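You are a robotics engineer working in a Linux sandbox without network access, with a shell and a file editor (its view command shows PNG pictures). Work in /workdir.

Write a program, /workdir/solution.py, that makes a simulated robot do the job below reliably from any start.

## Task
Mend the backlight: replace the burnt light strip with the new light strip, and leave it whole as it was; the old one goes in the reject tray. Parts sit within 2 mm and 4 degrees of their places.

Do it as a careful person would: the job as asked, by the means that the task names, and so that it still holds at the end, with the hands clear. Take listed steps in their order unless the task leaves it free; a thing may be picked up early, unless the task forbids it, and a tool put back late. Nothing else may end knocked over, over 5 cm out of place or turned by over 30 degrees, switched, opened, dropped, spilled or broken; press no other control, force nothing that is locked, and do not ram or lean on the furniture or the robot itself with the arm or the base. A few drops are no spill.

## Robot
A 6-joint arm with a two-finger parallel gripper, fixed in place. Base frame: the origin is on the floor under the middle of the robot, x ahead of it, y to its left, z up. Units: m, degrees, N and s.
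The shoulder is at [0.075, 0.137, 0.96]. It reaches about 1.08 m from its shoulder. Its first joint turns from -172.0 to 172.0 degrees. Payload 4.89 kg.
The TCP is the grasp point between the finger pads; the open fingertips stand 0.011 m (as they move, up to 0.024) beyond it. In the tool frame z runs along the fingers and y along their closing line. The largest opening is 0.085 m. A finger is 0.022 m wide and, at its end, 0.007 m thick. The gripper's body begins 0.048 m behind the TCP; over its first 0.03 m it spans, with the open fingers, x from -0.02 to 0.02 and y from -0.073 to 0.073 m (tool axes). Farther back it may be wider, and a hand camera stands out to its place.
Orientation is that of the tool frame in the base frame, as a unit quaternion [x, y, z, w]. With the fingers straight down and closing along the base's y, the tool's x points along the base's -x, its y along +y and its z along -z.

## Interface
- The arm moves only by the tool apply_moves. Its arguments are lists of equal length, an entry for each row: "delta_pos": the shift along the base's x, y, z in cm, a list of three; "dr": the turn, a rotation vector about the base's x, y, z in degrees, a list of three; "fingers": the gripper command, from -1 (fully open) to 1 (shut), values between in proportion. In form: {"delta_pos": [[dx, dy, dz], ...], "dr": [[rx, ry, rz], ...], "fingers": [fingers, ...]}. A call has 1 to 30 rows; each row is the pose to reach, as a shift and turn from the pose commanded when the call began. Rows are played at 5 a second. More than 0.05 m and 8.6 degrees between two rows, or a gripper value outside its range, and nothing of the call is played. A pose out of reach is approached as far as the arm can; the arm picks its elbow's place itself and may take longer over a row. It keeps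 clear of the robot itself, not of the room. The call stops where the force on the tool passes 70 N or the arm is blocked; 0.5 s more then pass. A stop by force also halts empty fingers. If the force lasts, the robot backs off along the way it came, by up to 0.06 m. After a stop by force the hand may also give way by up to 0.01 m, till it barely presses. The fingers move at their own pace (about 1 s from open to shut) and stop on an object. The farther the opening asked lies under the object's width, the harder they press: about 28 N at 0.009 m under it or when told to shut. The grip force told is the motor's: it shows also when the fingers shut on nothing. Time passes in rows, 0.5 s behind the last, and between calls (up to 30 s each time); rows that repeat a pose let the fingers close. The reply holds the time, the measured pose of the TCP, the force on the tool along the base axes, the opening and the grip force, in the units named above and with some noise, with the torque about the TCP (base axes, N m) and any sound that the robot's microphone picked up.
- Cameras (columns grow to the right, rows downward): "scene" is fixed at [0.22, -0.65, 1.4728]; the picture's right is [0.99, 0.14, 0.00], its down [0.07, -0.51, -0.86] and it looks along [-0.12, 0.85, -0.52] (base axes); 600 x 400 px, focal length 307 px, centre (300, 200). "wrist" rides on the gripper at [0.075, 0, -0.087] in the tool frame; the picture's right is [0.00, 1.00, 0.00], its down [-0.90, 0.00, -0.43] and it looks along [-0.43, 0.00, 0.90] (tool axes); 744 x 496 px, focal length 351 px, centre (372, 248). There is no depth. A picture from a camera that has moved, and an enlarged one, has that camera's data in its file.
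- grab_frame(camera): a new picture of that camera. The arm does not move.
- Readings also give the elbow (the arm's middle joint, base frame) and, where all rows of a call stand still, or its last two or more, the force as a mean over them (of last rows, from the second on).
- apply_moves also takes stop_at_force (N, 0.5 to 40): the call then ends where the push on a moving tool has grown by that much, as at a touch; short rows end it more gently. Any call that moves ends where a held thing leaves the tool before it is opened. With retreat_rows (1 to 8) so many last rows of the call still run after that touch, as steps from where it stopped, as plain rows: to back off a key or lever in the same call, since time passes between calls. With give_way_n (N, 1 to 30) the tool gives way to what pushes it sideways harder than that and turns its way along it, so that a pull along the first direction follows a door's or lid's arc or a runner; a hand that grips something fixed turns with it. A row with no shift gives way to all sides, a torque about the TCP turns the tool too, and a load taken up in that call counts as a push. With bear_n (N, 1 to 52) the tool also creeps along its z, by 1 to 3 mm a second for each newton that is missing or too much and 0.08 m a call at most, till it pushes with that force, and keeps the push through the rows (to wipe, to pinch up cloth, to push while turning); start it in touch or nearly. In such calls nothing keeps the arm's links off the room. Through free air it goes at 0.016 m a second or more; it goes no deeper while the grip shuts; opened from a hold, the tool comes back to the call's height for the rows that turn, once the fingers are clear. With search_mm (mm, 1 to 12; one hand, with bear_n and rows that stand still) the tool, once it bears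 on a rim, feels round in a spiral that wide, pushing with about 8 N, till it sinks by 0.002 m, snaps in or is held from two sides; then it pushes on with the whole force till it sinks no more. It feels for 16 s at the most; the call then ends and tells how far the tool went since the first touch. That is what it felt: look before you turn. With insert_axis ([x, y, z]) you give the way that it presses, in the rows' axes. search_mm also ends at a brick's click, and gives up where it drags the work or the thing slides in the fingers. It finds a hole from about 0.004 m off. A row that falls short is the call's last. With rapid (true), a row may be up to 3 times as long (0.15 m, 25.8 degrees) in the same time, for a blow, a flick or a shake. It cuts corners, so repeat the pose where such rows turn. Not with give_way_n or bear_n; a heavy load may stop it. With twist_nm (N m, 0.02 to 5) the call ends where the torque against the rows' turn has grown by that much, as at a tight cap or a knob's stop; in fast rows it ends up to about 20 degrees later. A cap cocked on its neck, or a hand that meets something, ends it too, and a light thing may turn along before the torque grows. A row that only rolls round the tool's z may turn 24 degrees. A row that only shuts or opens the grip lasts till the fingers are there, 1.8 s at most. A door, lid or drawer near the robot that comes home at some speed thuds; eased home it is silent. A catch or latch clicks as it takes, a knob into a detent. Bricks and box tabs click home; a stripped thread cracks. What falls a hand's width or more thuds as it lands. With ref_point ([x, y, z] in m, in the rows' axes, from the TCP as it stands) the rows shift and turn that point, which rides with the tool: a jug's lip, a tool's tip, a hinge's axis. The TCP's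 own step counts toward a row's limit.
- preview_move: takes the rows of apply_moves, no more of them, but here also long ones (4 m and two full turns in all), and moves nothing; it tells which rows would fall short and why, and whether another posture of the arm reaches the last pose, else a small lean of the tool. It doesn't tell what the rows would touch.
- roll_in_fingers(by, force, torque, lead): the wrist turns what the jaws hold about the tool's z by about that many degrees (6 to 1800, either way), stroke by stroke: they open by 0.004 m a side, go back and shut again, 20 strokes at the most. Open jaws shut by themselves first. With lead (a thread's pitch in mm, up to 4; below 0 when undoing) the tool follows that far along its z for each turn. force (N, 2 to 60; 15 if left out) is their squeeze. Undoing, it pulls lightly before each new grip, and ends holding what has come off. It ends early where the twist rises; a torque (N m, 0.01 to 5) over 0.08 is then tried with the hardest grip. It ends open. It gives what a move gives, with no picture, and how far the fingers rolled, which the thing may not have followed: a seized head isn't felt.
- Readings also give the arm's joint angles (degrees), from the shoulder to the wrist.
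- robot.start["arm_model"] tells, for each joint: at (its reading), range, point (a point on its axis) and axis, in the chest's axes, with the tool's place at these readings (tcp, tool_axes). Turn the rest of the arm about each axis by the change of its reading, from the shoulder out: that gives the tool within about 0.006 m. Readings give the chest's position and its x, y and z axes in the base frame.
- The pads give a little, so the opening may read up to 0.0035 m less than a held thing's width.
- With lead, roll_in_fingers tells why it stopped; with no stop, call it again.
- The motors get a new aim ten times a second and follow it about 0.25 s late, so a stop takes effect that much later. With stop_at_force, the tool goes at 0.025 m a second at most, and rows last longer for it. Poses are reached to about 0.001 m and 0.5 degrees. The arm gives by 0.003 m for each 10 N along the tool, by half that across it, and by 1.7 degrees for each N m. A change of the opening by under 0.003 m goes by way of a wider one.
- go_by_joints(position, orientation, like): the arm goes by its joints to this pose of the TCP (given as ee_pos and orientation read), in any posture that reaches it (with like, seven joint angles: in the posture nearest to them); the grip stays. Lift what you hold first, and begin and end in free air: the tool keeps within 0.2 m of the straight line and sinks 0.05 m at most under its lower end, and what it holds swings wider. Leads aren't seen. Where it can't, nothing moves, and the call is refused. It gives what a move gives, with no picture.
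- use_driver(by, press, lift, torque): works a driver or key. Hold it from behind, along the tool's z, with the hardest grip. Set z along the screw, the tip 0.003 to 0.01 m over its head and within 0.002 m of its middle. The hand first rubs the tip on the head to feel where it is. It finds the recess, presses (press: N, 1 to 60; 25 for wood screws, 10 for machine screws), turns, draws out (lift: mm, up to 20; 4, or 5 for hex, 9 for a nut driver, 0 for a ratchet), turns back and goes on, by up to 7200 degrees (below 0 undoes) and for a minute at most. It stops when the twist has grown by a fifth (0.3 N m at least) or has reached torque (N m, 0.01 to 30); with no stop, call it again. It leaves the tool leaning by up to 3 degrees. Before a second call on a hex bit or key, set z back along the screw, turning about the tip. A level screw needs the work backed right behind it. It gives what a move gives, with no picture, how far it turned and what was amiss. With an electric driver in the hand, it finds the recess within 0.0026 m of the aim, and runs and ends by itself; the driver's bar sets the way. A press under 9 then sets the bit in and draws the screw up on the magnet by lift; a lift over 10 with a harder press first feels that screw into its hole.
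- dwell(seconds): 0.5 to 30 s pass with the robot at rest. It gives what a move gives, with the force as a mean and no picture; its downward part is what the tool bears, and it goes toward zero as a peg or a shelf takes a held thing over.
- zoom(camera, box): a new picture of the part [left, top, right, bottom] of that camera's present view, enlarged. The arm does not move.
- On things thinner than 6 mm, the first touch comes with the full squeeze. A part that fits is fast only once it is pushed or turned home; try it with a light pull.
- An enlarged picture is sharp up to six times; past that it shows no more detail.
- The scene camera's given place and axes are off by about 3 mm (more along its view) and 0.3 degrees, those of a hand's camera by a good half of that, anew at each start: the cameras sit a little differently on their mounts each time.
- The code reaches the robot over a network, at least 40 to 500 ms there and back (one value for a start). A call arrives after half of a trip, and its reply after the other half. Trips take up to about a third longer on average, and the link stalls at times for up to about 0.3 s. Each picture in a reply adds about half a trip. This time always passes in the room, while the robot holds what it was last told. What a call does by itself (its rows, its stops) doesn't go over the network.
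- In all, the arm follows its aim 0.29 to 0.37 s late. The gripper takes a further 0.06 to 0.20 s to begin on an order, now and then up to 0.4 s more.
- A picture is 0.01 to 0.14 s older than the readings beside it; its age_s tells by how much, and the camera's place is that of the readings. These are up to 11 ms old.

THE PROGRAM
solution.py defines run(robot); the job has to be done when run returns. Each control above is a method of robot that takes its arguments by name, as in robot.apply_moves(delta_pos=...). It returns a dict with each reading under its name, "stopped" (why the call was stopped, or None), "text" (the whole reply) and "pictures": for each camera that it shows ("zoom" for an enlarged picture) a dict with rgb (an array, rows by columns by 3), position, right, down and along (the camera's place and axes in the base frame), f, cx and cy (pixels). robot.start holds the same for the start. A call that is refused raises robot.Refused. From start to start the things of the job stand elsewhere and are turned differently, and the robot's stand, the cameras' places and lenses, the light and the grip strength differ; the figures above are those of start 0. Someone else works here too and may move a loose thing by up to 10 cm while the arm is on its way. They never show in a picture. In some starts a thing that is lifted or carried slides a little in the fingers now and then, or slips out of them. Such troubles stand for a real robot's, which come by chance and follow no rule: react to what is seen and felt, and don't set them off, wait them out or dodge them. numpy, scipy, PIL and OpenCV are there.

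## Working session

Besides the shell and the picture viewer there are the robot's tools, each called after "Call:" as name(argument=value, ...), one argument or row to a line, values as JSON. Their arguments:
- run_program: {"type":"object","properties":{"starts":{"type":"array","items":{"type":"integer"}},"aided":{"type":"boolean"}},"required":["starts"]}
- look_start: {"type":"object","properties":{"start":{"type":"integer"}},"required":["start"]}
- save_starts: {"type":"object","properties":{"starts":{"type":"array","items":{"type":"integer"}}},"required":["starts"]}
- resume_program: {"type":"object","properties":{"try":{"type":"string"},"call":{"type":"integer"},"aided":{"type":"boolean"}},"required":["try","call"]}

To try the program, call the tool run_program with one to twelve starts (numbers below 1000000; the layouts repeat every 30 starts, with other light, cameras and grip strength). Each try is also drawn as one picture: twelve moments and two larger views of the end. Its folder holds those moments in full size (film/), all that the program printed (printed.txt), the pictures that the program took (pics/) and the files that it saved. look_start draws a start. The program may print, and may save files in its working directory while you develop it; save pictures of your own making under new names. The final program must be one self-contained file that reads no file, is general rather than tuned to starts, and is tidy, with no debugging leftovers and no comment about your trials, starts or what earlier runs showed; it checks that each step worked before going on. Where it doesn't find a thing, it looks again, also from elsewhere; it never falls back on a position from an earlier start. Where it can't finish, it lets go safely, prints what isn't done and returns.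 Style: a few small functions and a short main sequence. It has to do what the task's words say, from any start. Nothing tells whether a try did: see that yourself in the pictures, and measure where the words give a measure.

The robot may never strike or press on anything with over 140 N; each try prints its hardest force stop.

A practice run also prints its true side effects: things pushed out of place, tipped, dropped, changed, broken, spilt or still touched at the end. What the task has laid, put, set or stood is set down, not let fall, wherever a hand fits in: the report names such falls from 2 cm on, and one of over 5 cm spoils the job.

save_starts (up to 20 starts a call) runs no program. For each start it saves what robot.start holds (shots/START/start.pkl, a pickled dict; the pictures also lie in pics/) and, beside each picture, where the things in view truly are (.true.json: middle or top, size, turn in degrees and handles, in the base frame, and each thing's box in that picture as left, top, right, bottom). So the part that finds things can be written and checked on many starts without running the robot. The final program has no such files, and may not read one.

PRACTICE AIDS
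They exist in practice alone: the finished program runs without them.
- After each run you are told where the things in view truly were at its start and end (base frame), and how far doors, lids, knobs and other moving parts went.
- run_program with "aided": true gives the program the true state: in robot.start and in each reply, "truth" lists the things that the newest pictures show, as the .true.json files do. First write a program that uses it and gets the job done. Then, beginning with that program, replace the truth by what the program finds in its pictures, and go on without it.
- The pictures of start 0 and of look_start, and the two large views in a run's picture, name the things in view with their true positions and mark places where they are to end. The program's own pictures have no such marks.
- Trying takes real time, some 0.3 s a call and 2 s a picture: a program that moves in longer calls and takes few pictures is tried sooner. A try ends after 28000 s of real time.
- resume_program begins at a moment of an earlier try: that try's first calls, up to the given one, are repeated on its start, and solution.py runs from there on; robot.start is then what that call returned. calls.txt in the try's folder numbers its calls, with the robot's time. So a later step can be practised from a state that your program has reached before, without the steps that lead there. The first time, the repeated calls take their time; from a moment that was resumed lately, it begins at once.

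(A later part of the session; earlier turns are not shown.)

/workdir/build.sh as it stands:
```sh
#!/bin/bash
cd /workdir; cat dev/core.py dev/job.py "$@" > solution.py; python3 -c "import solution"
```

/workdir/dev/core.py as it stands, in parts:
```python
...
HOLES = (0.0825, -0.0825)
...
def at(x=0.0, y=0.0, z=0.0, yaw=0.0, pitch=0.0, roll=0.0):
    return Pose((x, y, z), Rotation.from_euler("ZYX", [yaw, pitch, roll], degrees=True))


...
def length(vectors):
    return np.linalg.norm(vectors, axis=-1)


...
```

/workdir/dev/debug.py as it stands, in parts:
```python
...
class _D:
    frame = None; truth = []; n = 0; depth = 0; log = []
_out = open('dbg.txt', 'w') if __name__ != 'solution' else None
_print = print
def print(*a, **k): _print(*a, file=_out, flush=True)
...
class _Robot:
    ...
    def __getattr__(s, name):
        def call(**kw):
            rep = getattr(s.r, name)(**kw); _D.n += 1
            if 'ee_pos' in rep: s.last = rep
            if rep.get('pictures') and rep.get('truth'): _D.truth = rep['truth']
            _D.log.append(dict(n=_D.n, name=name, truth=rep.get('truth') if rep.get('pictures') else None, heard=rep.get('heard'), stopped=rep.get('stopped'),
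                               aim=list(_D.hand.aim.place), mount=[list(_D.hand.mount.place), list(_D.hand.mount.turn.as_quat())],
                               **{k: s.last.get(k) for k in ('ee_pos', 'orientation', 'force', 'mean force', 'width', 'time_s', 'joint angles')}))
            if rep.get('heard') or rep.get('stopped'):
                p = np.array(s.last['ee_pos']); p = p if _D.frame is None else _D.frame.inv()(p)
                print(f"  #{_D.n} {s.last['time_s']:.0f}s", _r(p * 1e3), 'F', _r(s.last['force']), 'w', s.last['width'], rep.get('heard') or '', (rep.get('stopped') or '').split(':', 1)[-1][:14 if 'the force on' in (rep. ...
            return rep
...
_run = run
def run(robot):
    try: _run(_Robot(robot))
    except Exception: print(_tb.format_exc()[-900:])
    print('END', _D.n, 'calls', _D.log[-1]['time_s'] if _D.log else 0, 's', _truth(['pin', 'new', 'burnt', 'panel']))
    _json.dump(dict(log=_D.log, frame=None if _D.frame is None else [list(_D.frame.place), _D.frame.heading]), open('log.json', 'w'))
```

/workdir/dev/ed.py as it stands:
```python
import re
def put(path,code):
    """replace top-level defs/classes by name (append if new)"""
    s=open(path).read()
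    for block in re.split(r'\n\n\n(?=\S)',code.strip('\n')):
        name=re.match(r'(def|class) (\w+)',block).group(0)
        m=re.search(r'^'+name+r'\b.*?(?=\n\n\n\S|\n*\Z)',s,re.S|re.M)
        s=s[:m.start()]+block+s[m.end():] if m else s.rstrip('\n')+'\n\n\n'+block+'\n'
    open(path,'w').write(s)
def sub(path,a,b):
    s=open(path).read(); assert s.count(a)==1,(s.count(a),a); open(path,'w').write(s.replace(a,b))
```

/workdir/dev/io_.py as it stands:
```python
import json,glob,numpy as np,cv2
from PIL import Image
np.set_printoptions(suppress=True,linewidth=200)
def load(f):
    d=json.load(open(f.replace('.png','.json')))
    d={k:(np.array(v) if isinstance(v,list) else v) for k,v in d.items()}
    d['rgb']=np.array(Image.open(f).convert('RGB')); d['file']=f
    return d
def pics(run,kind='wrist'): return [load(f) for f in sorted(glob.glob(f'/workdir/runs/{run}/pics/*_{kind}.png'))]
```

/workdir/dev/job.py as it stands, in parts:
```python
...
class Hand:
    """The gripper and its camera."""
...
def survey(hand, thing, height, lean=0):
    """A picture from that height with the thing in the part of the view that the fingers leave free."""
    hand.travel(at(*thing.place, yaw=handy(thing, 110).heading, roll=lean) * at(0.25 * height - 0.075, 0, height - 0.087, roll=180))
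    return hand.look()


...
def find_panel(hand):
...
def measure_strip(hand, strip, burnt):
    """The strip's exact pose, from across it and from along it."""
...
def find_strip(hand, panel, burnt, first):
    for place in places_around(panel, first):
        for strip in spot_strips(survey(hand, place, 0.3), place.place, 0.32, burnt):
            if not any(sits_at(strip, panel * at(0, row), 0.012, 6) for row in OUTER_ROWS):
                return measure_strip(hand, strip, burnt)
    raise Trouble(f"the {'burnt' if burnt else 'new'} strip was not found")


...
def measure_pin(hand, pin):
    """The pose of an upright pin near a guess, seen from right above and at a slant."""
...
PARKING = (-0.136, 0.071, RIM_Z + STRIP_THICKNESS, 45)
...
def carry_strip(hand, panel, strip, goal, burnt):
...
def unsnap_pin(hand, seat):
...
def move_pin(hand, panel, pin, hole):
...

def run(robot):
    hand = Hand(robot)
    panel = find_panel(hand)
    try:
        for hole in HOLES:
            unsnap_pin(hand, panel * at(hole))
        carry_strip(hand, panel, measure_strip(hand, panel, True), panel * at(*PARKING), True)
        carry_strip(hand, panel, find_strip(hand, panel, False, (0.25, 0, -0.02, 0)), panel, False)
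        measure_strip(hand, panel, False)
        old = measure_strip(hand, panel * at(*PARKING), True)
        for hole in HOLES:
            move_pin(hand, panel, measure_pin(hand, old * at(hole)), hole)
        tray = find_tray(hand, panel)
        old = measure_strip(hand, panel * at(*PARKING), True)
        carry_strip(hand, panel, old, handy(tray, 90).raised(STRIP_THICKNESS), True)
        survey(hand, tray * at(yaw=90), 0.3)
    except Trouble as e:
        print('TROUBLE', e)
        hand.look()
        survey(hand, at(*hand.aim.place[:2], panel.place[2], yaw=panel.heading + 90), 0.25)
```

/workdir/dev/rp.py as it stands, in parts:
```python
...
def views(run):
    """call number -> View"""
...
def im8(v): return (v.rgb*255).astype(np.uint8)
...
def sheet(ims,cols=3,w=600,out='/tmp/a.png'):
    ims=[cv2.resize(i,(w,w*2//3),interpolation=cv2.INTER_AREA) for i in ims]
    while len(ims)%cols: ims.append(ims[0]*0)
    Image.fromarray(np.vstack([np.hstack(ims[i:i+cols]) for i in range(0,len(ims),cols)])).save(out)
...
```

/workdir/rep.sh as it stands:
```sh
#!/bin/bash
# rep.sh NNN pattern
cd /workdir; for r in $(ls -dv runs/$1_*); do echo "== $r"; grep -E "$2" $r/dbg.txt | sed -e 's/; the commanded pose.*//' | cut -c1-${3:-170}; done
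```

```bash
cd /workdir; ./rep.sh 018 " TROUBLE|left the tool;.*one$|held_pin|END|Error"
```

```text
== runs/018_start12
#112-113 held_pin was (0.2,0.0,27.4) is (0.2,-0.0,27.7) (0.0,0.1,0.0) TRUE [('(0.1,0.0,20.8)', 0)]
#140-141 held_pin was (-0.1,-0.0,27.1) is (-0.1,-0.0,27.3) (0.0,-0.1,0.0) TRUE [('(-0.2,0.6,20.7)', 0)]
END 177 calls 353.5 s  TRUE new(-0.0,0.4,3.1)h0t0 sup(-82.0,0.4,6.1)h0t0 bur(-318.9,5.2,-26.9)h85t0
== runs/018_start13
#116-117 held_pin was (-0.5,0.0,27.5) is (-0.5,-0.0,27.5) (0.0,0.1,0.0) TRUE [('(-0.4,-0.1,20.5)', 0)]
#150-151 held_pin was (-0.1,0.0,27.0) is (-0.1,0.0,27.8) (0.0,-0.3,0.0) TRUE [('(-0.0,-0.1,20.9)', 0)]
END 190 calls 335.2 s  TRUE new(-0.1,0.0,2.9)h0t0 sup(-82.2,-0.1,5.9)h0t0 bur(-282.3,-6.7,-27.1)h82t0 bac(-0.1,0.0,-7.1)h0t0
== runs/018_start14
#112-113 held_pin was (-0.0,-0.0,27.7) is (-0.0,-0.0,27.5) (0.0,0.5,0.0) TRUE [('(-0.3,0.1,21.7)', 0)]
#140-141 held_pin was (-0.3,0.0,28.2) is (-0.3,0.0,28.6) (0.0,0.7,0.0) TRUE [('(-0.1,0.2,21.9)', 0)]
END 182 calls 318.2 s  TRUE new(0.3,0.0,2.7)h-0t0 sup(82.4,-0.0,5.7)h-0t0 sup(-83.1,0.0,5.7)h-0t0 bur(-304.4,-13.3,-27.3)h79t0
== runs/018_start15
#110-111 held_pin was (-0.2,-0.0,27.1) is (-0.2,-0.0,27.3) (0.0,0.4,0.0) TRUE [('(-0.3,-0.1,20.3)', 0)]
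#142-143 held_pin was (0.2,0.0,28.5) is (0.2,0.0,29.1) (0.0,0.6,0.0) TRUE [('(0.5,0.4,22.6)', 1)]
END 179 calls 369.8 s  TRUE new(0.7,-0.3,2.8)h0t0 sup(-82.7,-0.3,5.8)h-42t0 bur(-318.2,-35.0,-27.2)h96t0 bac(-0.0,0.4,-7.2)h0t0
== runs/018_start16
#110-111 held_pin was (-0.1,-0.0,28.0) is (-0.1,-0.0,28.1) (0.0,0.7,0.0) TRUE [('(-0.1,0.2,21.8)', 0)]
#140-141 held_pin was (-0.6,-0.0,27.3) is (-0.6,-0.0,27.3) (0.0,0.5,0.0) TRUE [('(-0.4,-0.5,20.7)', 0)]
END 183 calls 322.1 s  TRUE new(0.3,-0.6,2.8)h0t0 sup(-82.4,-0.0,5.8)h0t0 bur(-313.6,-43.3,-27.2)h101t0 bac(0.3,-0.6,-7.2)h0t0
== runs/018_start17
#112-113 held_pin was (0.2,-0.0,27.3) is (0.2,0.0,26.9) (0.0,0.2,0.0) TRUE [('(0.0,-0.2,20.7)', 0)]
#140-141 held_pin was (1.3,0.0,27.2) is (1.3,0.0,27.2) (0.0,0.0,0.0) TRUE [('(1.0,0.0,21.0)', 1)]
END 178 calls 321.1 s  TRUE new(0.5,0.1,2.6)h0t0 sup(-82.9,-0.2,6.6)h1t1 bur(-272.9,-69.4,-27.4)h93t0 bac(0.5,0.1,-7.4)h0t0
== runs/018_start18
#110-111 held_pin was (0.3,-0.0,27.2) is (0.3,0.0,27.1) (0.0,-0.3,0.0) TRUE [('(-0.2,-0.0,20.4)', 0)]
#138-139 held_pin was (1.6,-0.0,26.6) is (1.6,0.0,26.7) (0.0,-0.3,0.0) TRUE [('(1.8,0.4,20.6)', 0)]
END 186 calls 348.6 s  TRUE new(-0.2,-0.3,2.8)h0t0 sup(-82.2,-0.4,5.8)h0t0 bur(-285.8,-71.1,-27.2)h91t0
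== runs/018_start19
#110-111 held_pin was (-0.3,-0.0,27.1) is (-0.3,0.0,27.4) (0.0,-0.2,0.0) TRUE [('(0.1,-0.1,20.3)', 1)]
#144-145 held_pin was (-0.2,-0.0,28.3) is (-0.2,0.0,28.0) (0.0,0.1,0.0) TRUE [('(0.5,0.0,21.1)', 0)]
END 182 calls 331.6 s  TRUE new(0.1,-0.2,2.8)h-0t0 sup(-82.7,0.5,5.8)h1t0 bur(-290.6,-36.2,-27.2)h86t0 bac(0.1,-0.2,-7.2)h-0t0
== runs/018_start20
#112-113 held_pin was (0.0,-0.0,27.1) is (0.0,0.0,27.4) (0.0,-0.2,0.0) TRUE [('(-0.2,-0.0,21.1)', 0)]
#140-141 held_pin was (0.4,-0.0,27.6) is (0.4,0.0,27.5) (0.0,-0.2,0.0) TRUE [('(0.6,-0.5,20.8)', 0)]
END 180 calls 354.3 s  TRUE new(-0.3,-0.5,2.7)h-0t0 sup(-82.4,-0.5,5.7)h-0t0 bur(-315.7,-1.8,-27.3)h99t0
== runs/018_start21
#112-113 held_pin was (-0.7,0.0,27.6) is (-0.7,0.0,27.6) (0.0,-0.2,0.0) TRUE [('(-0.6,-0.5,21.2)', 0)]
#140-141 held_pin was (-0.7,-0.0,27.4) is (-0.7,-0.0,28.3) (0.0,-0.2,0.0) TRUE [('(-0.7,-0.0,21.2)', 0)]
END 180 calls 304.2 s  TRUE new(0.3,0.0,3.2)h-0t0 sup(-82.4,0.8,6.2)h1t0 bur(-309.5,-29.3,-26.8)h99t0 bac(0.3,0.0,-6.8)h-0t0
== runs/018_start22
#110-111 held_pin was (1.2,-0.0,26.0) is (1.2,-0.0,26.0) (0.0,1.2,0.0) TRUE [('(1.3,0.1,20.1)', 0)]
#138-139 held_pin was (1.9,-0.0,26.8) is (1.9,0.0,27.3) (0.0,0.4,0.0) TRUE [('(2.1,0.0,21.0)', 0)]
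END 177 calls 340.5 s  TRUE new(-0.6,-0.3,2.8)h-0t0 sup(-82.7,-0.2,5.8)h-0t0 bur(-316.0,5.7,-27.2)h87t0
== runs/018_start23
#110-111 held_pin was (-0.5,-0.0,26.3) is (-0.5,0.0,26.3) (0.0,-0.3,0.0) TRUE [('(-0.5,-0.1,19.4)', 0)]
#138-139 held_pin was (-0.3,0.0,27.8) is (-0.3,0.0,28.1) (0.0,0.2,0.0) TRUE [('(0.1,0.5,22.3)', 0)]
END 186 calls 323.4 s  TRUE new(0.4,0.7,2.7)h-0t0 sup(-82.3,-0.0,5.7)h-0t0 bur(-295.9,-12.7,-27.3)h85t0
```

```bash
cd /workdir && cat > /tmp/p.py <<'E'
import sys,re; sys.path.insert(0,'dev')
from ed import *
C='dev/core.py'; J='dev/job.py'
s=open(J).read(); s=s[:s.index('def run(robot)')]
s+='''def run(robot):
    hand = Hand(robot)
    panel = find_panel(hand)
    try:
        if _D.mode != 'new':
            for hole in HOLES:
                unsnap_pin(hand, panel * at(hole))
            _D.arm('old', 0.02, 0.19)
            carry_strip(hand, panel, measure_strip(hand, panel, True), panel * at(*PARKING), True)
        _D.arm('new', 0.02, 0.14)
        carry_strip(hand, panel, find_strip(hand, panel, False, (0.25, 0, -0.02, 0)), panel, False)
        old = measure_strip(hand, panel * at(*PARKING), True)
        for hole in HOLES:
            try:
                _D.arm('pin', 0.015, 0.17)
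                move_pin(hand, panel, measure_pin(hand, old * at(hole)), hole)
            except Trouble:
                pass
        for x, y in ((0.05, 0), (-0.1, 0), (-0.1, 0.09), (0.05, 0.09)):
            survey(hand, panel * at(x, y, 0, 90), 0.2)
    except Trouble as e:
        print('TROUBLE', e)
        here = at(*hand.aim.place[:2], panel.place[2], yaw=hand.aim.heading)
        for yaw, lean, h in ((0, 20, 0.3), (0, -20, 0.3), (90, 0, 0.22)):
            survey(hand, here * at(yaw=yaw), h, lean)
'''
open('dev/x2.py','w').write('\n\n'+s[s.index('def run(robot)'):])
sub('dev/debug.py','''log = []
''','''log = []; mode = None; left = None; rng = None; drops = 1
    def arm(what, a, b):
        if _D.mode == what and _D.drops > 0 and _D.left is None: _D.left = _D.rng.uniform(a, b); _D.drops -= 1
''')
sub('dev/debug.py','''            rep = getattr(s.r, name)(**kw); _D.n += 1
''','''            cut = False
            if name == 'apply_moves' and _D.left is not None and kw['fingers'][0] > 0.99 and s.last['width'] > 0.005:
                way = length(np.array(kw['delta_pos'])) / 100
                if way[-1] > _D.left:
                    k = int(np.argmax(way > _D.left)); rows = np.minimum(np.arange(min(k + 4, 30)), len(way) - 1); cut = True
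                    kw = dict(delta_pos=[kw['delta_pos'][i] for i in rows], dr=[kw['dr'][i] for i in rows], fingers=[1.0 if i < k else 1 - 2 * (s.last['width'] + 0.008) / 0.085 for i in rows])
                    _D.left = None
                else: _D.left -= way[-1]
            rep = getattr(s.r, name)(**kw); _D.n += 1
            if cut:
                rep = dict(s.r.apply_moves(delta_pos=[[0, 0, 0]] * 4, dr=[[0, 0, 0]] * 4, fingers=[1.0] * 4)); _D.n += 1
                rep['stopped'] = 'FAKE: FAKE the held thing left the tool; the commanded pose is now the measured one'
''')
sub('dev/debug.py','''    try: _run(''','''    _D.rng = np.random.default_rng(int(robot.start['pictures']['wrist']['rgb'].sum()))
    if MODES: _D.mode = _D.rng.choice(MODES); _D.drops = DROPS.get(_D.mode, 1); print('MODE', _D.mode)
    try: _run(''')
E
python3 /tmp/p.py; echo "
MODES=['new','new','new','old','old','pin','pin']; DROPS={'pin':2}" > dev/cfg.py; ./build.sh dev/x2.py dev/debug.py dev/cfg.py
```

```text
(no output)
```

Call:
run_program(
  starts=[0,1,3,4,5,6,8,10,11,12,13,14],
  aided=true,
)

```text
start 0: the program ran to its end; ended at 109 s after 66 calls; force stops 0; side effects: none; picture: runs/019_start0/film.png
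truly, at the start (base frame, m): light strip middle [0.477, 0.548, 0.779], turned -45.0 degrees; new light strip middle [0.339, 0.771, 0.757], turned 45.0 degrees; light strip middle [0.562, 0.633, 0.779], turned -45.0 degrees; support pin middle [0.536, 0.49, 0.783], turned -45.0 degrees; burnt light strip middle [0.52, 0.591, 0.779], turned -45.0 degrees; reject tray top [0.753, 0.399, 0.744], turned -44.0 degrees; green plug middle [0.741, 0.204, 0.745], turned -45.0 degrees; yellow plug middle [0.773, 0.172, 0.745], turned -45.0 degrees; red plug middle [0.805, 0.14, 0.745], turned -45.0 degrees
truly, at the end (base frame, m): light strip middle [0.477, 0.548, 0.779], turned -45.0 degrees; new light strip middle [0.339, 0.771, 0.757], turned 45.0 degrees; light strip middle [0.562, 0.633, 0.779], turned -45.0 degrees; support pin middle [0.419, 0.607, 0.783], turned -45.0 degrees; support pin middle [0.536, 0.49, 0.783], turned -45.0 degrees; support pin middle [0.474, 0.529, 0.796], turned -16.0 degrees; support pin middle [0.632, 0.481, 0.796], turned -16.0 degrees; support pin middle [0.62, 0.575, 0.783], turned -45.0 degrees; burnt light strip middle [0.553, 0.505, 0.793], turned -17.0 degrees; reject tray top [0.753, 0.399, 0.744], turned -44.0 degrees; backlight panel middle [0.52, 0.591, 0.769], turned -45.0 degrees; reject tray middle [0.753, 0.399, 0.753], turned -44.0 degrees; leaflet middle [0.677, 0.757, 0.883], turned -45.0 degrees; green plug middle [0.741, 0.204, 0.745], turned -45.0 degrees; green loom middle [0.824, 0.286, 0.743]; yellow plug middle [0.773, 0.172, 0.745], turned -45.0 degrees

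start 1: the program ran to its end; ended at 236 s after 129 calls; force stops 0; side effects: none; picture: runs/019_start1/film.png
truly, at the start (base frame, m): light strip middle [0.513, 0.513, 0.779], turned -45.0 degrees; new light strip middle [0.375, 0.735, 0.757], turned 45.0 degrees; light strip middle [0.597, 0.598, 0.779], turned -45.0 degrees; support pin middle [0.571, 0.454, 0.783], turned -45.0 degrees; support pin middle [0.613, 0.497, 0.783], turned -45.0 degrees; support pin middle [0.656, 0.539, 0.783], turned -45.0 degrees; burnt light strip middle [0.555, 0.555, 0.779], turned -45.0 degrees; reject tray top [0.784, 0.35, 0.744], turned -42.0 degrees; green plug middle [0.776, 0.168, 0.745], turned -45.0 degrees; yellow plug middle [0.808, 0.137, 0.745], turned -45.0 degrees; red plug middle [0.84, 0.105, 0.745], turned -45.0 degrees
truly, at the end (base frame, m): light strip middle [0.513, 0.513, 0.779], turned -45.0 degrees; new light strip middle [0.555, 0.555, 0.779], turned -45.0 degrees; light strip middle [0.597, 0.598, 0.779], turned -45.0 degrees; support pin middle [0.454, 0.571, 0.783], turned -45.0 degrees; support pin middle [0.571, 0.454, 0.783], turned -45.0 degrees; support pin middle [0.536, 0.472, 0.778], turned -8.0 degrees; support pin middle [0.643, 0.465, 0.782], turned 79.0 degrees; support pin middle [0.656, 0.539, 0.783], turned -45.0 degrees; burnt light strip middle [0.602, 0.409, 0.793], turned 0.0 degrees; reject tray top [0.784, 0.35, 0.744], turned -42.0 degrees; backlight panel middle [0.555, 0.555, 0.769], turned -45.0 degrees; leaflet middle [0.67, 0.767, 0.883], turned -44.0 degrees; reject tray middle [0.784, 0.35, 0.753], turned -42.0 degrees

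start 3: the program ran to its end; ended at 241 s after 134 calls; force stops 0; side effects: none; picture: runs/019_start3/film.png
truly, at the start (base frame, m): light strip middle [0.477, 0.336, 0.779], turned -45.0 degrees; new light strip middle [0.339, 0.559, 0.757], turned 45.0 degrees; light strip middle [0.562, 0.421, 0.779], turned -45.0 degrees; support pin middle [0.536, 0.278, 0.783], turned -45.0 degrees; support pin middle [0.461, 0.437, 0.783], turned -45.0 degrees; support pin middle [0.578, 0.32, 0.783], turned -45.0 degrees; support pin middle [0.504, 0.479, 0.783], turned -45.0 degrees; support pin middle [0.62, 0.362, 0.783], turned -45.0 degrees; burnt light strip middle [0.52, 0.378, 0.779], turned -45.0 degrees; reject tray top [0.772, 0.184, 0.744], turned -58.0 degrees; backlight panel middle [0.52, 0.378, 0.769], turned -45.0 degrees; reject tray middle [0.772, 0.184, 0.753], turned -58.0 degrees; green plug middle [0.741, -0.008, 0.745], turned -45.0 degrees; green loom middle [0.824, 0.074, 0.743]; yellow plug middle [0.773, -0.04, 0.745], turned -45.0 degrees; leaflet middle [0.685, 0.543, 0.883], turned -45.0 degrees
truly, at the end (base frame, m): light strip middle [0.477, 0.336, 0.779], turned -45.0 degrees; new light strip middle [0.52, 0.379, 0.779], turned -45.0 degrees; light strip middle [0.562, 0.421, 0.779], turned -45.0 degrees; support pin middle [0.419, 0.394, 0.783], turned -45.0 degrees; support pin middle [0.536, 0.278, 0.783], turned -45.0 degrees; support pin middle [0.491, 0.293, 0.774], turned -49.0 degrees; support pin middle [0.576, 0.318, 0.782], turned 102.0 degrees; support pin middle [0.621, 0.362, 0.783], turned -45.0 degrees; burnt light strip middle [0.566, 0.232, 0.793], turned 0.0 degrees; reject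 tray top [0.772, 0.184, 0.744], turned -58.0 degrees; backlight panel middle [0.52, 0.378, 0.769], turned -45.0 degrees; leaflet middle [0.685, 0.543, 0.883], turned -45.0 degrees; reject tray middle [0.772, 0.184, 0.753], turned -58.0 degrees

start 4: the program ran to its end; ended at 225 s after 127 calls; force stops 0; side effects: none; picture: runs/019_start4/film.png
truly, at the start (base frame, m): light strip middle [0.442, 0.442, 0.779], turned -45.0 degrees; new light strip middle [0.304, 0.665, 0.757], turned 45.0 degrees; light strip middle [0.527, 0.527, 0.779], turned -45.0 degrees; support pin middle [0.384, 0.5, 0.783], turned -45.0 degrees; support pin middle [0.426, 0.543, 0.783], turned -45.0 degrees; support pin middle [0.543, 0.426, 0.783], turned -45.0 degrees; support pin middle [0.468, 0.585, 0.783], turned -45.0 degrees; support pin middle [0.585, 0.468, 0.783], turned -45.0 degrees; burnt light strip middle [0.484, 0.484, 0.779], turned -45.0 degrees; reject tray top [0.754, 0.313, 0.744], turned -59.0 degrees; backlight panel middle [0.484, 0.484, 0.769], turned -45.0 degrees; leaflet middle [0.63, 0.665, 0.883], turned -46.0 degrees
truly, at the end (base frame, m): light strip middle [0.442, 0.442, 0.779], turned -45.0 degrees; new light strip middle [0.484, 0.485, 0.779], turned -45.0 degrees; light strip middle [0.527, 0.527, 0.779], turned -45.0 degrees; support pin middle [0.383, 0.5, 0.783], turned -45.0 degrees; support pin middle [0.5, 0.384, 0.783], turned -45.0 degrees; support pin middle [0.458, 0.406, 0.774], turned 49.0 degrees; support pin middle [0.577, 0.395, 0.782], turned 32.0 degrees; support pin middle [0.585, 0.468, 0.783], turned -45.0 degrees; burnt light strip middle [0.531, 0.338, 0.793], turned 0.0 degrees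; reject tray top [0.754, 0.313, 0.744], turned -59.0 degrees; backlight panel middle [0.484, 0.484, 0.769], turned -45.0 degrees; leaflet middle [0.63, 0.665, 0.883], turned -46.0 degrees; reject tray middle [0.754, 0.313, 0.753], turned -59.0 degrees

start 5: the program ran to its end; ended at 129 s after 64 calls; force stops 0; side effects: none; picture: runs/019_start5/film.png
truly, at the start (base frame, m): light strip middle [0.477, 0.407, 0.779], turned -45.0 degrees; new light strip middle [0.339, 0.629, 0.757], turned 45.0 degrees; light strip middle [0.562, 0.491, 0.779], turned -45.0 degrees; support pin middle [0.419, 0.465, 0.783], turned -45.0 degrees; support pin middle [0.536, 0.348, 0.783], turned -45.0 degrees; support pin middle [0.461, 0.507, 0.783], turned -45.0 degrees; support pin middle [0.578, 0.391, 0.783], turned -45.0 degrees; support pin middle [0.504, 0.55, 0.783], turned -45.0 degrees; burnt light strip middle [0.52, 0.449, 0.779], turned -45.0 degrees; reject tray top [0.74, 0.244, 0.744], turned -42.0 degrees; backlight panel middle [0.52, 0.449, 0.769], turned -45.0 degrees
truly, at the end (base frame, m): light strip middle [0.477, 0.407, 0.779], turned -45.0 degrees; new light strip middle [0.339, 0.629, 0.757], turned 45.0 degrees; light strip middle [0.562, 0.491, 0.779], turned -45.0 degrees; support pin middle [0.419, 0.465, 0.783], turned -45.0 degrees; support pin middle [0.536, 0.348, 0.783], turned -45.0 degrees; support pin middle [0.481, 0.321, 0.796], turned -4.0 degrees; support pin middle [0.646, 0.309, 0.796], turned -8.0 degrees; support pin middle [0.62, 0.433, 0.783], turned -45.0 degrees; burnt light strip middle [0.563, 0.315, 0.793], turned -4.0 degrees; reject tray top [0.74, 0.244, 0.744], turned -42.0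 degrees; backlight panel middle [0.52, 0.449, 0.769], turned -45.0 degrees; reject tray middle [0.74, 0.244, 0.753], turned -42.0 degrees; leaflet middle [0.685, 0.614, 0.883], turned -45.0 degrees; green plug middle [0.741, 0.062, 0.745], turned -45.0 degrees; green loom middle [0.824, 0.145, 0.743]; green plug middle [0.907, 0.228, 0.745], turned -45.0 degrees

start 6: the program ran to its end; ended at 70 s after 41 calls; force stops 0; side effects: none; picture: runs/019_start6/film.png
truly, at the start (base frame, m): light strip middle [0.548, 0.477, 0.779], turned -45.0 degrees; new light strip middle [0.41, 0.7, 0.757], turned 45.0 degrees; light strip middle [0.633, 0.562, 0.779], turned -45.0 degrees; burnt light strip middle [0.59, 0.52, 0.779], turned -45.0 degrees; reject tray top [0.835, 0.353, 0.744], turned -44.0 degrees
truly, at the end (base frame, m): light strip middle [0.548, 0.477, 0.779], turned -45.0 degrees; new light strip middle [0.424, 0.686, 0.753], turned 36.0 degrees; light strip middle [0.633, 0.562, 0.779], turned -45.0 degrees; support pin middle [0.49, 0.536, 0.783], turned -45.0 degrees; support pin middle [0.532, 0.578, 0.783], turned -45.0 degrees; support pin middle [0.574, 0.621, 0.783], turned -45.0 degrees; burnt light strip middle [0.59, 0.52, 0.779], turned -45.0 degrees; reject tray top [0.835, 0.353, 0.744], turned -44.0 degrees; backlight panel middle [0.59, 0.52, 0.769], turned -45.0 degrees; leaflet middle [0.756, 0.688, 0.883], turned -46.0 degrees

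start 8: the program ran to its end; ended at 237 s after 131 calls; force stops 0; side effects: none; picture: runs/019_start8/film.png
truly, at the start (base frame, m): light strip middle [0.477, 0.548, 0.779], turned -45.0 degrees; new light strip middle [0.339, 0.771, 0.757], turned 45.0 degrees; light strip middle [0.562, 0.633, 0.779], turned -45.0 degrees; support pin middle [0.419, 0.606, 0.783], turned -45.0 degrees; support pin middle [0.536, 0.49, 0.783], turned -45.0 degrees; support pin middle [0.461, 0.649, 0.783], turned -45.0 degrees; support pin middle [0.578, 0.532, 0.783], turned -45.0 degrees; support pin middle [0.504, 0.691, 0.783], turned -45.0 degrees; burnt light strip middle [0.52, 0.59, 0.779], turned -45.0 degrees; reject tray top [0.735, 0.367, 0.744], turned -43.0 degrees
truly, at the end (base frame, m): light strip middle [0.477, 0.548, 0.779], turned -45.0 degrees; new light strip middle [0.519, 0.59, 0.779], turned -45.0 degrees; light strip middle [0.562, 0.633, 0.779], turned -45.0 degrees; support pin middle [0.418, 0.607, 0.783], turned -45.0 degrees; support pin middle [0.535, 0.49, 0.783], turned -45.0 degrees; support pin middle [0.463, 0.529, 0.774], turned 48.0 degrees; support pin middle [0.576, 0.533, 0.788], turned -45.0 degrees; support pin middle [0.503, 0.691, 0.783], turned -45.0 degrees; support pin middle [0.62, 0.574, 0.783], turned -45.0 degrees; burnt light strip middle [0.564, 0.444, 0.793], turned 0.0 degrees; reject tray top [0.735, 0.367, 0.744], turned -43.0 degrees; backlight panel middle [0.519, 0.59, 0.769], turned -45.0 degrees; leaflet middle [0.685, 0.756, 0.883], turned -45.0 degrees; reject tray middle [0.735, 0.367, 0.753], turned -43.0 degrees; green loom middle [0.824, 0.286, 0.743]; green plug middle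 [0.907, 0.369, 0.745], turned -45.0 degrees

start 10: the program ran to its end; ended at 120 s after 63 calls; force stops 0; side effects: none; picture: runs/019_start10/film.png
truly, at the start (base frame, m): light strip middle [0.477, 0.477, 0.779], turned -45.0 degrees; new light strip middle [0.339, 0.7, 0.757], turned 45.0 degrees; light strip middle [0.562, 0.562, 0.779], turned -45.0 degrees; support pin middle [0.419, 0.536, 0.783], turned -45.0 degrees; support pin middle [0.536, 0.419, 0.783], turned -45.0 degrees; support pin middle [0.461, 0.578, 0.783], turned -45.0 degrees; support pin middle [0.504, 0.621, 0.783], turned -45.0 degrees; burnt light strip middle [0.52, 0.52, 0.779], turned -45.0 degrees; reject tray top [0.726, 0.279, 0.744], turned -49.0 degrees; backlight panel middle [0.52, 0.52, 0.769], turned -45.0 degrees; reject tray middle [0.726, 0.279, 0.753], turned -49.0 degrees
truly, at the end (base frame, m): light strip middle [0.477, 0.477, 0.779], turned -45.0 degrees; new light strip middle [0.339, 0.7, 0.757], turned 45.0 degrees; light strip middle [0.562, 0.562, 0.779], turned -45.0 degrees; support pin middle [0.419, 0.536, 0.783], turned -45.0 degrees; support pin middle [0.535, 0.419, 0.783], turned -45.0 degrees; support pin middle [0.461, 0.578, 0.791], turned -45.0 degrees; support pin middle [0.578, 0.461, 0.79], turned -45.0 degrees; support pin middle [0.503, 0.62, 0.783], turned -45.0 degrees; support pin middle [0.62, 0.504, 0.783], turned -45.0 degrees; burnt light strip middle [0.519, 0.52, 0.779], turned -45.0 degrees; reject tray top [0.726, 0.279, 0.744], turned -49.0 degrees; backlight panel middle [0.519, 0.52, 0.769], turned -45.0 degrees; leaflet middle [0.665, 0.685, 0.883], turned -46.0 degrees; reject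 tray middle [0.726, 0.279, 0.753], turned -49.0 degrees

start 11: the program ran to its end; ended at 65 s after 38 calls; force stops 0; side effects: none; picture: runs/019_start11/film.png
truly, at the start (base frame, m): light strip middle [0.548, 0.477, 0.779], turned -45.0 degrees; new light strip middle [0.41, 0.7, 0.757], turned 45.0 degrees; light strip middle [0.633, 0.562, 0.779], turned -45.0 degrees; support pin middle [0.49, 0.536, 0.783], turned -45.0 degrees; support pin middle [0.606, 0.419, 0.783], turned -45.0 degrees; support pin middle [0.532, 0.578, 0.783], turned -45.0 degrees; support pin middle [0.649, 0.462, 0.783], turned -45.0 degrees; support pin middle [0.574, 0.621, 0.783], turned -45.0 degrees; support pin middle [0.691, 0.504, 0.783], turned -45.0 degrees; burnt light strip middle [0.59, 0.52, 0.779], turned -45.0 degrees; reject tray top [0.805, 0.301, 0.744], turned -40.0 degrees; backlight panel middle [0.59, 0.52, 0.769], turned -45.0 degrees
truly, at the end (base frame, m): light strip middle [0.548, 0.477, 0.779], turned -45.0 degrees; new light strip middle [0.41, 0.7, 0.757], turned 45.0 degrees; light strip middle [0.633, 0.562, 0.779], turned -45.0 degrees; support pin middle [0.49, 0.536, 0.783], turned -45.0 degrees; support pin middle [0.606, 0.419, 0.783], turned -45.0 degrees; support pin middle [0.532, 0.578, 0.783], turned -45.0 degrees; support pin middle [0.649, 0.462, 0.783], turned -45.0 degrees; support pin middle [0.574, 0.621, 0.783], turned -45.0 degrees; support pin middle [0.691, 0.504, 0.783], turned -45.0 degrees; burnt light strip middle [0.59, 0.52, 0.779], turned -45.0 degrees; reject tray top [0.805, 0.301, 0.744], turned -40.0 degrees; backlight panel middle [0.59, 0.52, 0.769], turned -45.0 degrees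; leaflet middle [0.755, 0.685, 0.883], turned -45.0 degrees

start 12: the program ran to its end; ended at 256 s after 129 calls; force stops 0; side effects: none; picture: runs/019_start12/film.png
truly, at the start (base frame, m): light strip middle [0.442, 0.442, 0.779], turned -45.0 degrees; new light strip middle [0.304, 0.665, 0.757], turned 45.0 degrees; light strip middle [0.527, 0.527, 0.779], turned -45.0 degrees; support pin middle [0.5, 0.384, 0.783], turned -45.0 degrees; support pin middle [0.543, 0.426, 0.783], turned -45.0 degrees; support pin middle [0.585, 0.468, 0.783], turned -45.0 degrees; burnt light strip middle [0.484, 0.484, 0.779], turned -45.0 degrees; reject tray top [0.707, 0.251, 0.744], turned -50.0 degrees; reject tray middle [0.707, 0.251, 0.753], turned -50.0 degrees; green plug middle [0.706, 0.098, 0.745], turned -45.0 degrees; yellow plug middle [0.738, 0.066, 0.745], turned -45.0 degrees; green loom middle [0.789, 0.18, 0.743]; backlight panel middle [0.484, 0.484, 0.769], turned -45.0 degrees; red plug middle [0.769, 0.034, 0.745], turned -45.0 degrees; yellow loom middle [0.82, 0.148, 0.743]
truly, at the end (base frame, m): light strip middle [0.442, 0.442, 0.779], turned -45.0 degrees; new light strip middle [0.484, 0.484, 0.779], turned -45.0 degrees; light strip middle [0.526, 0.527, 0.779], turned -45.0 degrees; support pin middle [0.383, 0.5, 0.783], turned -45.0 degrees; support pin middle [0.5, 0.383, 0.783], turned -45.0 degrees; support pin middle [0.496, 0.419, 0.774], turned -122.0 degrees; support pin middle [0.614, 0.336, 0.796], turned -4.0 degrees; support pin middle [0.585, 0.468, 0.783], turned -45.0 degrees; burnt light strip middle [0.531, 0.337, 0.793], turned 0.0 degrees; backlight panel middle [0.484,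 0.484, 0.769], turned -45.0 degrees; leaflet middle [0.637, 0.662, 0.883], turned -46.0 degrees; reject tray middle [0.707, 0.251, 0.753], turned -50.0 degrees

start 13: the program ran to its end; ended at 123 s after 70 calls; force stops 0; side effects: none; picture: runs/019_start13/film.png
truly, at the start (base frame, m): light strip middle [0.407, 0.407, 0.779], turned -45.0 degrees; new light strip middle [0.269, 0.629, 0.757], turned 45.0 degrees; light strip middle [0.491, 0.492, 0.779], turned -45.0 degrees; support pin middle [0.465, 0.348, 0.783], turned -45.0 degrees; support pin middle [0.507, 0.391, 0.783], turned -45.0 degrees; support pin middle [0.55, 0.433, 0.783], turned -45.0 degrees; burnt light strip middle [0.449, 0.449, 0.779], turned -45.0 degrees; reject tray top [0.653, 0.254, 0.744], turned -52.0 degrees; green plug middle [0.67, 0.062, 0.745], turned -45.0 degrees; yellow plug middle [0.702, 0.031, 0.745], turned -45.0 degrees; red plug middle [0.734, -0.001, 0.745], turned -45.0 degrees; green loom middle [0.753, 0.145, 0.743]; reject tray middle [0.653, 0.254, 0.753], turned -52.0 degrees; yellow loom middle [0.785, 0.113, 0.743]; red loom middle [0.817, 0.081, 0.743]; green plug middle [0.836, 0.228, 0.745], turned -45.0 degrees
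truly, at the end (base frame, m): light strip middle [0.406, 0.406, 0.779], turned -45.0 degrees; new light strip middle [0.269, 0.629, 0.757], turned 45.0 degrees; light strip middle [0.491, 0.491, 0.779], turned -45.0 degrees; support pin middle [0.348, 0.465, 0.783], turned -45.0 degrees; support pin middle [0.465, 0.348, 0.783], turned -45.0 degrees; support pin middle [0.411, 0.492, 0.774], turned -161.0 degrees; support pin middle [0.525, 0.369, 0.786], turned -34.0 degrees; support pin middle [0.55, 0.433, 0.783], turned -45.0 degrees; burnt light strip middle [0.457, 0.415, 0.779], turned -34.0 degrees; reject tray top [0.653, 0.254, 0.744], turned -52.0 degrees; backlight panel middle [0.449, 0.449, 0.769], turned -45.0 degrees; reject tray middle [0.653, 0.254, 0.753], turned -52.0 degrees; leaflet middle [0.603, 0.62, 0.883], turned -46.0 degrees; green loom middle [0.753, 0.145, 0.743]; green plug middle [0.67, 0.062, 0.745], turned -45.0 degrees; green plug middle [0.836, 0.228, 0.745], turned -45.0 degrees

start 14: the program ran to its end; ended at 115 s after 66 calls; force stops 0; side effects: none; picture: runs/019_start14/film.png
truly, at the start (base frame, m): light strip middle [0.548, 0.477, 0.779], turned -45.0 degrees; new light strip middle [0.41, 0.7, 0.757], turned 45.0 degrees; light strip middle [0.633, 0.562, 0.779], turned -45.0 degrees; support pin middle [0.49, 0.536, 0.783], turned -45.0 degrees; support pin middle [0.532, 0.578, 0.783], turned -45.0 degrees; support pin middle [0.575, 0.62, 0.783], turned -45.0 degrees; burnt light strip middle [0.59, 0.52, 0.779], turned -45.0 degrees; reject tray top [0.815, 0.311, 0.744], turned -56.0 degrees; green plug middle [0.812, 0.133, 0.745], turned -45.0 degrees; yellow plug middle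 [0.844, 0.101, 0.745], turned -45.0 degrees; red plug middle [0.875, 0.069, 0.745], turned -45.0 degrees
truly, at the end (base frame, m): light strip middle [0.548, 0.478, 0.779], turned -45.0 degrees; new light strip middle [0.41, 0.7, 0.757], turned 45.0 degrees; light strip middle [0.633, 0.562, 0.779], turned -45.0 degrees; support pin middle [0.49, 0.536, 0.783], turned -45.0 degrees; support pin middle [0.606, 0.419, 0.783], turned -45.0 degrees; support pin middle [0.54, 0.468, 0.791], turned -23.0 degrees; support pin middle [0.693, 0.409, 0.797], turned -21.0 degrees; support pin middle [0.575, 0.621, 0.783], turned -45.0 degrees; support pin middle [0.691, 0.504, 0.783], turned -45.0 degrees; burnt light strip middle [0.617, 0.439, 0.79], turned -21.0 degrees; reject tray top [0.815, 0.311, 0.744], turned -56.0 degrees; backlight panel middle [0.591, 0.52, 0.769], turned -45.0 degrees; reject tray middle [0.815, 0.311, 0.753], turned -56.0 degrees; leaflet middle [0.75, 0.679, 0.883], turned -45.0 degrees; green loom middle [0.895, 0.215, 0.743]; green plug middle [0.812, 0.133, 0.745], turned -45.0 degrees
```

```bash
cd /workdir; ./rep.sh 019 "MODE|  #.*left the tool|END|Error" 200; cat > /tmp/t.py <<'E'
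exec(open('/workdir/dev/rp.py').read())
ims=[]
for s in [0, 1, 3, 4, 5, 6, 8, 10, 11, 12, 13, 14]:
    V=views(f'019_start{s}'); ims+=[im8(V[sorted(V.idx)[-2]])]
sheet(ims)
E
python3 /tmp/t.py
```

```text
== runs/019_start0
MODE old
  #59 100s (-136.2,70.8,49.7) F (0.7,-0.3,-0.3) w 0.0   FAKE the held thing left the tool
END 66 calls 109.0 s  TRUE new(255.2,-0.1,-19.1)h90t0 sup(-11.3,75.8,19.9)h29t0 sup(-157.0,-1.9,19.9)h29t0 bur(-84.1,36.9,16.9)h28t0 bac(-0.0,-0.6,-7.1)h-0t0
== runs/019_start1
MODE pin
  #106 200s (35.8,38.0,62.3) F (0.3,-0.8,-1.2) w 0.0   FAKE the held thing left the tool
  #120 224s (-110.7,3.2,62.4) F (-0.6,-0.1,-0.2) w 0.0   FAKE the held thing left the tool
END 129 calls 235.9 s  TRUE new(-0.3,0.1,2.9)h-0t0 sup(-45.3,72.4,1.9)h37t131 sup(-126.1,2.0,5.9)h124t102 bur(-136.5,70.6,16.9)h45t0 bac(-0.3,0.1,-7.1)h-0t0
== runs/019_start3
MODE pin
  #106 196s (2.7,63.9,62.2) F (-0.5,-1.3,0.1) w 0.0   FAKE the held thing left the tool
  #125 228s (-81.7,0.2,37.9) F (-0.6,0.3,-0.6) w 0.0001   FAKE the held thing left the tool
END 134 calls 240.4 s  TRUE new(0.4,-0.7,2.8)h0t0 sup(-40.0,80.5,-2.2)h-4t102 sup(-82.4,2.7,5.8)h147t102 bur(-136.2,70.5,16.8)h45t0 bac(-0.3,-0.0,-7.2)h0t0
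== runs/019_start4
MODE pin
  #104 189s (2.6,64.2,62.8) F (-0.2,0.3,0.6) w 0.0   FAKE the held thing left the tool
  #118 213s (-111.1,3.2,62.0) F (-0.4,-0.5,-0.3) w 0.0   FAKE the held thing left the tool
END 127 calls 224.5 s  TRUE new(0.7,-0.3,2.3)h-0t0 sup(-36.7,74.0,-2.7)h94t102 sup(-128.7,-2.3,5.3)h77t110 bur(-136.4,70.6,16.3)h45t0 bac(0.0,0.5,-7.7)h-0t0
== runs/019_start5
MODE old
  #57 116s (-135.1,71.0,50.8) F (-1.3,-0.1,-0.2) w 0.0   FAKE the held thing left the tool
END 64 calls 128.0 s  TRUE new(255.1,0.6,-19.4)h90t0 sup(-63.1,117.7,19.6)h41t0 sup(-188.2,9.4,19.6)h37t0 bur(-125.3,63.9,16.6)h41t0 bac(-0.1,-0.3,-7.4)h0t0
== runs/019_start6
MODE new
  #34 60s (180.1,0.4,43.6) F (0.3,-0.3,-0.4) w 0.0   FAKE the held thing left the tool
END 41 calls 69.9 s  TRUE new(235.2,0.7,-23.5)h81t4 sup(82.5,0.4,6.5)h0t0 bur(0.5,0.2,2.5)h0t0 bac(0.5,0.2,-7.5)h0t0
== runs/019_start8
MODE pin
  #105 196s (25.0,46.8,61.9) F (0.2,0.5,0.7) w 0.0001   FAKE the held thing left the tool
  #123 226s (-81.5,0.9,45.5) F (-0.1,-0.2,2.3) w 0.004   FAKE the held thing left the tool
  #124 227s (-81.3,1.6,63.6) F (0.4,-0.3,-1.0) w 0.0   the held thing left the tool
END 131 calls 237.1 s  TRUE new(0.2,0.8,2.9)h-0t0 sup(-3.3,83.6,-2.1)h93t102 sup(-80.4,0.9,11.9)h-0t8 bur(-134.8,72.3,16.9)h45t0 bac(0.2,0.8,-7.1)h-0t0
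== runs/019_start10
MODE old
  #56 108s (0.2,-0.3,48.7) F (-0.6,0.1,0.2) w 0.0   FAKE the held thing left the tool
END 63 calls 119.6 s  TRUE new(255.1,0.2,-19.2)h90t0 sup(82.6,0.3,14.8)h-0t0 sup(-82.9,0.4,13.8)h-0t0 bur(0.5,0.4,2.8)h-0t0 bac(0.5,0.4,-7.2)h-0t0
== runs/019_start11
MODE new
  #31 55s (254.7,0.2,43.4) F (0.9,0.3,1.2) w 0.0001   FAKE the held thing left the tool
END 38 calls 64.9 s  TRUE new(254.9,-0.4,-19.4)h90t0 sup(82.4,-0.0,6.6)h-0t0 sup(-82.4,-0.4,6.6)h-0t0 bur(0.4,0.1,2.6)h-0t0 bac(0.4,0.1,-7.4)h-0t0
== runs/019_start12
MODE pin
  #106 216s (2.3,63.6,61.0) F (-0.2,-0.3,-0.1) w 0.0   FAKE the held thing left the tool
  #120 243s (-139.7,7.5,62.7) F (0.1,-0.3,-0.2) w 0.0   FAKE the held thing left the tool
END 129 calls 255.4 s  TRUE new(-0.1,0.5,2.4)h-0t0 sup(-54.5,38.0,-2.6)h-77t102 sup(-196.7,13.4,19.4)h41t0 bur(-137.2,71.3,16.4)h45t0 bac(-0.1,0.5,-7.6)h-0t0
== runs/019_start13
MODE old
  #63 113s (-86.1,44.4,47.8) F (0.4,0.1,0.9) w 0.0   FAKE the held thing left the tool
END 70 calls 123.2 s  TRUE new(254.4,0.5,-19.3)h90t0 sup(57.1,-3.5,-2.3)h-116t102 sup(-110.5,2.6,9.7)h11t3 bur(-29.9,18.3,2.7)h11t3 bac(-0.1,-0.0,-7.3)h0t0
== runs/019_start14
MODE old
  #59 105s (-123.6,64.8,48.8) F (0.0,0.7,-0.5) w 0.0   FAKE the held thing left the tool
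END 66 calls 114.7 s  TRUE new(254.9,0.0,-19.4)h90t0 sup(-1.0,72.2,14.6)h22t6 sup(-150.9,5.8,20.6)h24t6 bur(-76.0,38.3,13.6)h24t6 bac(-0.3,-0.6,-7.4)h-0t0
```

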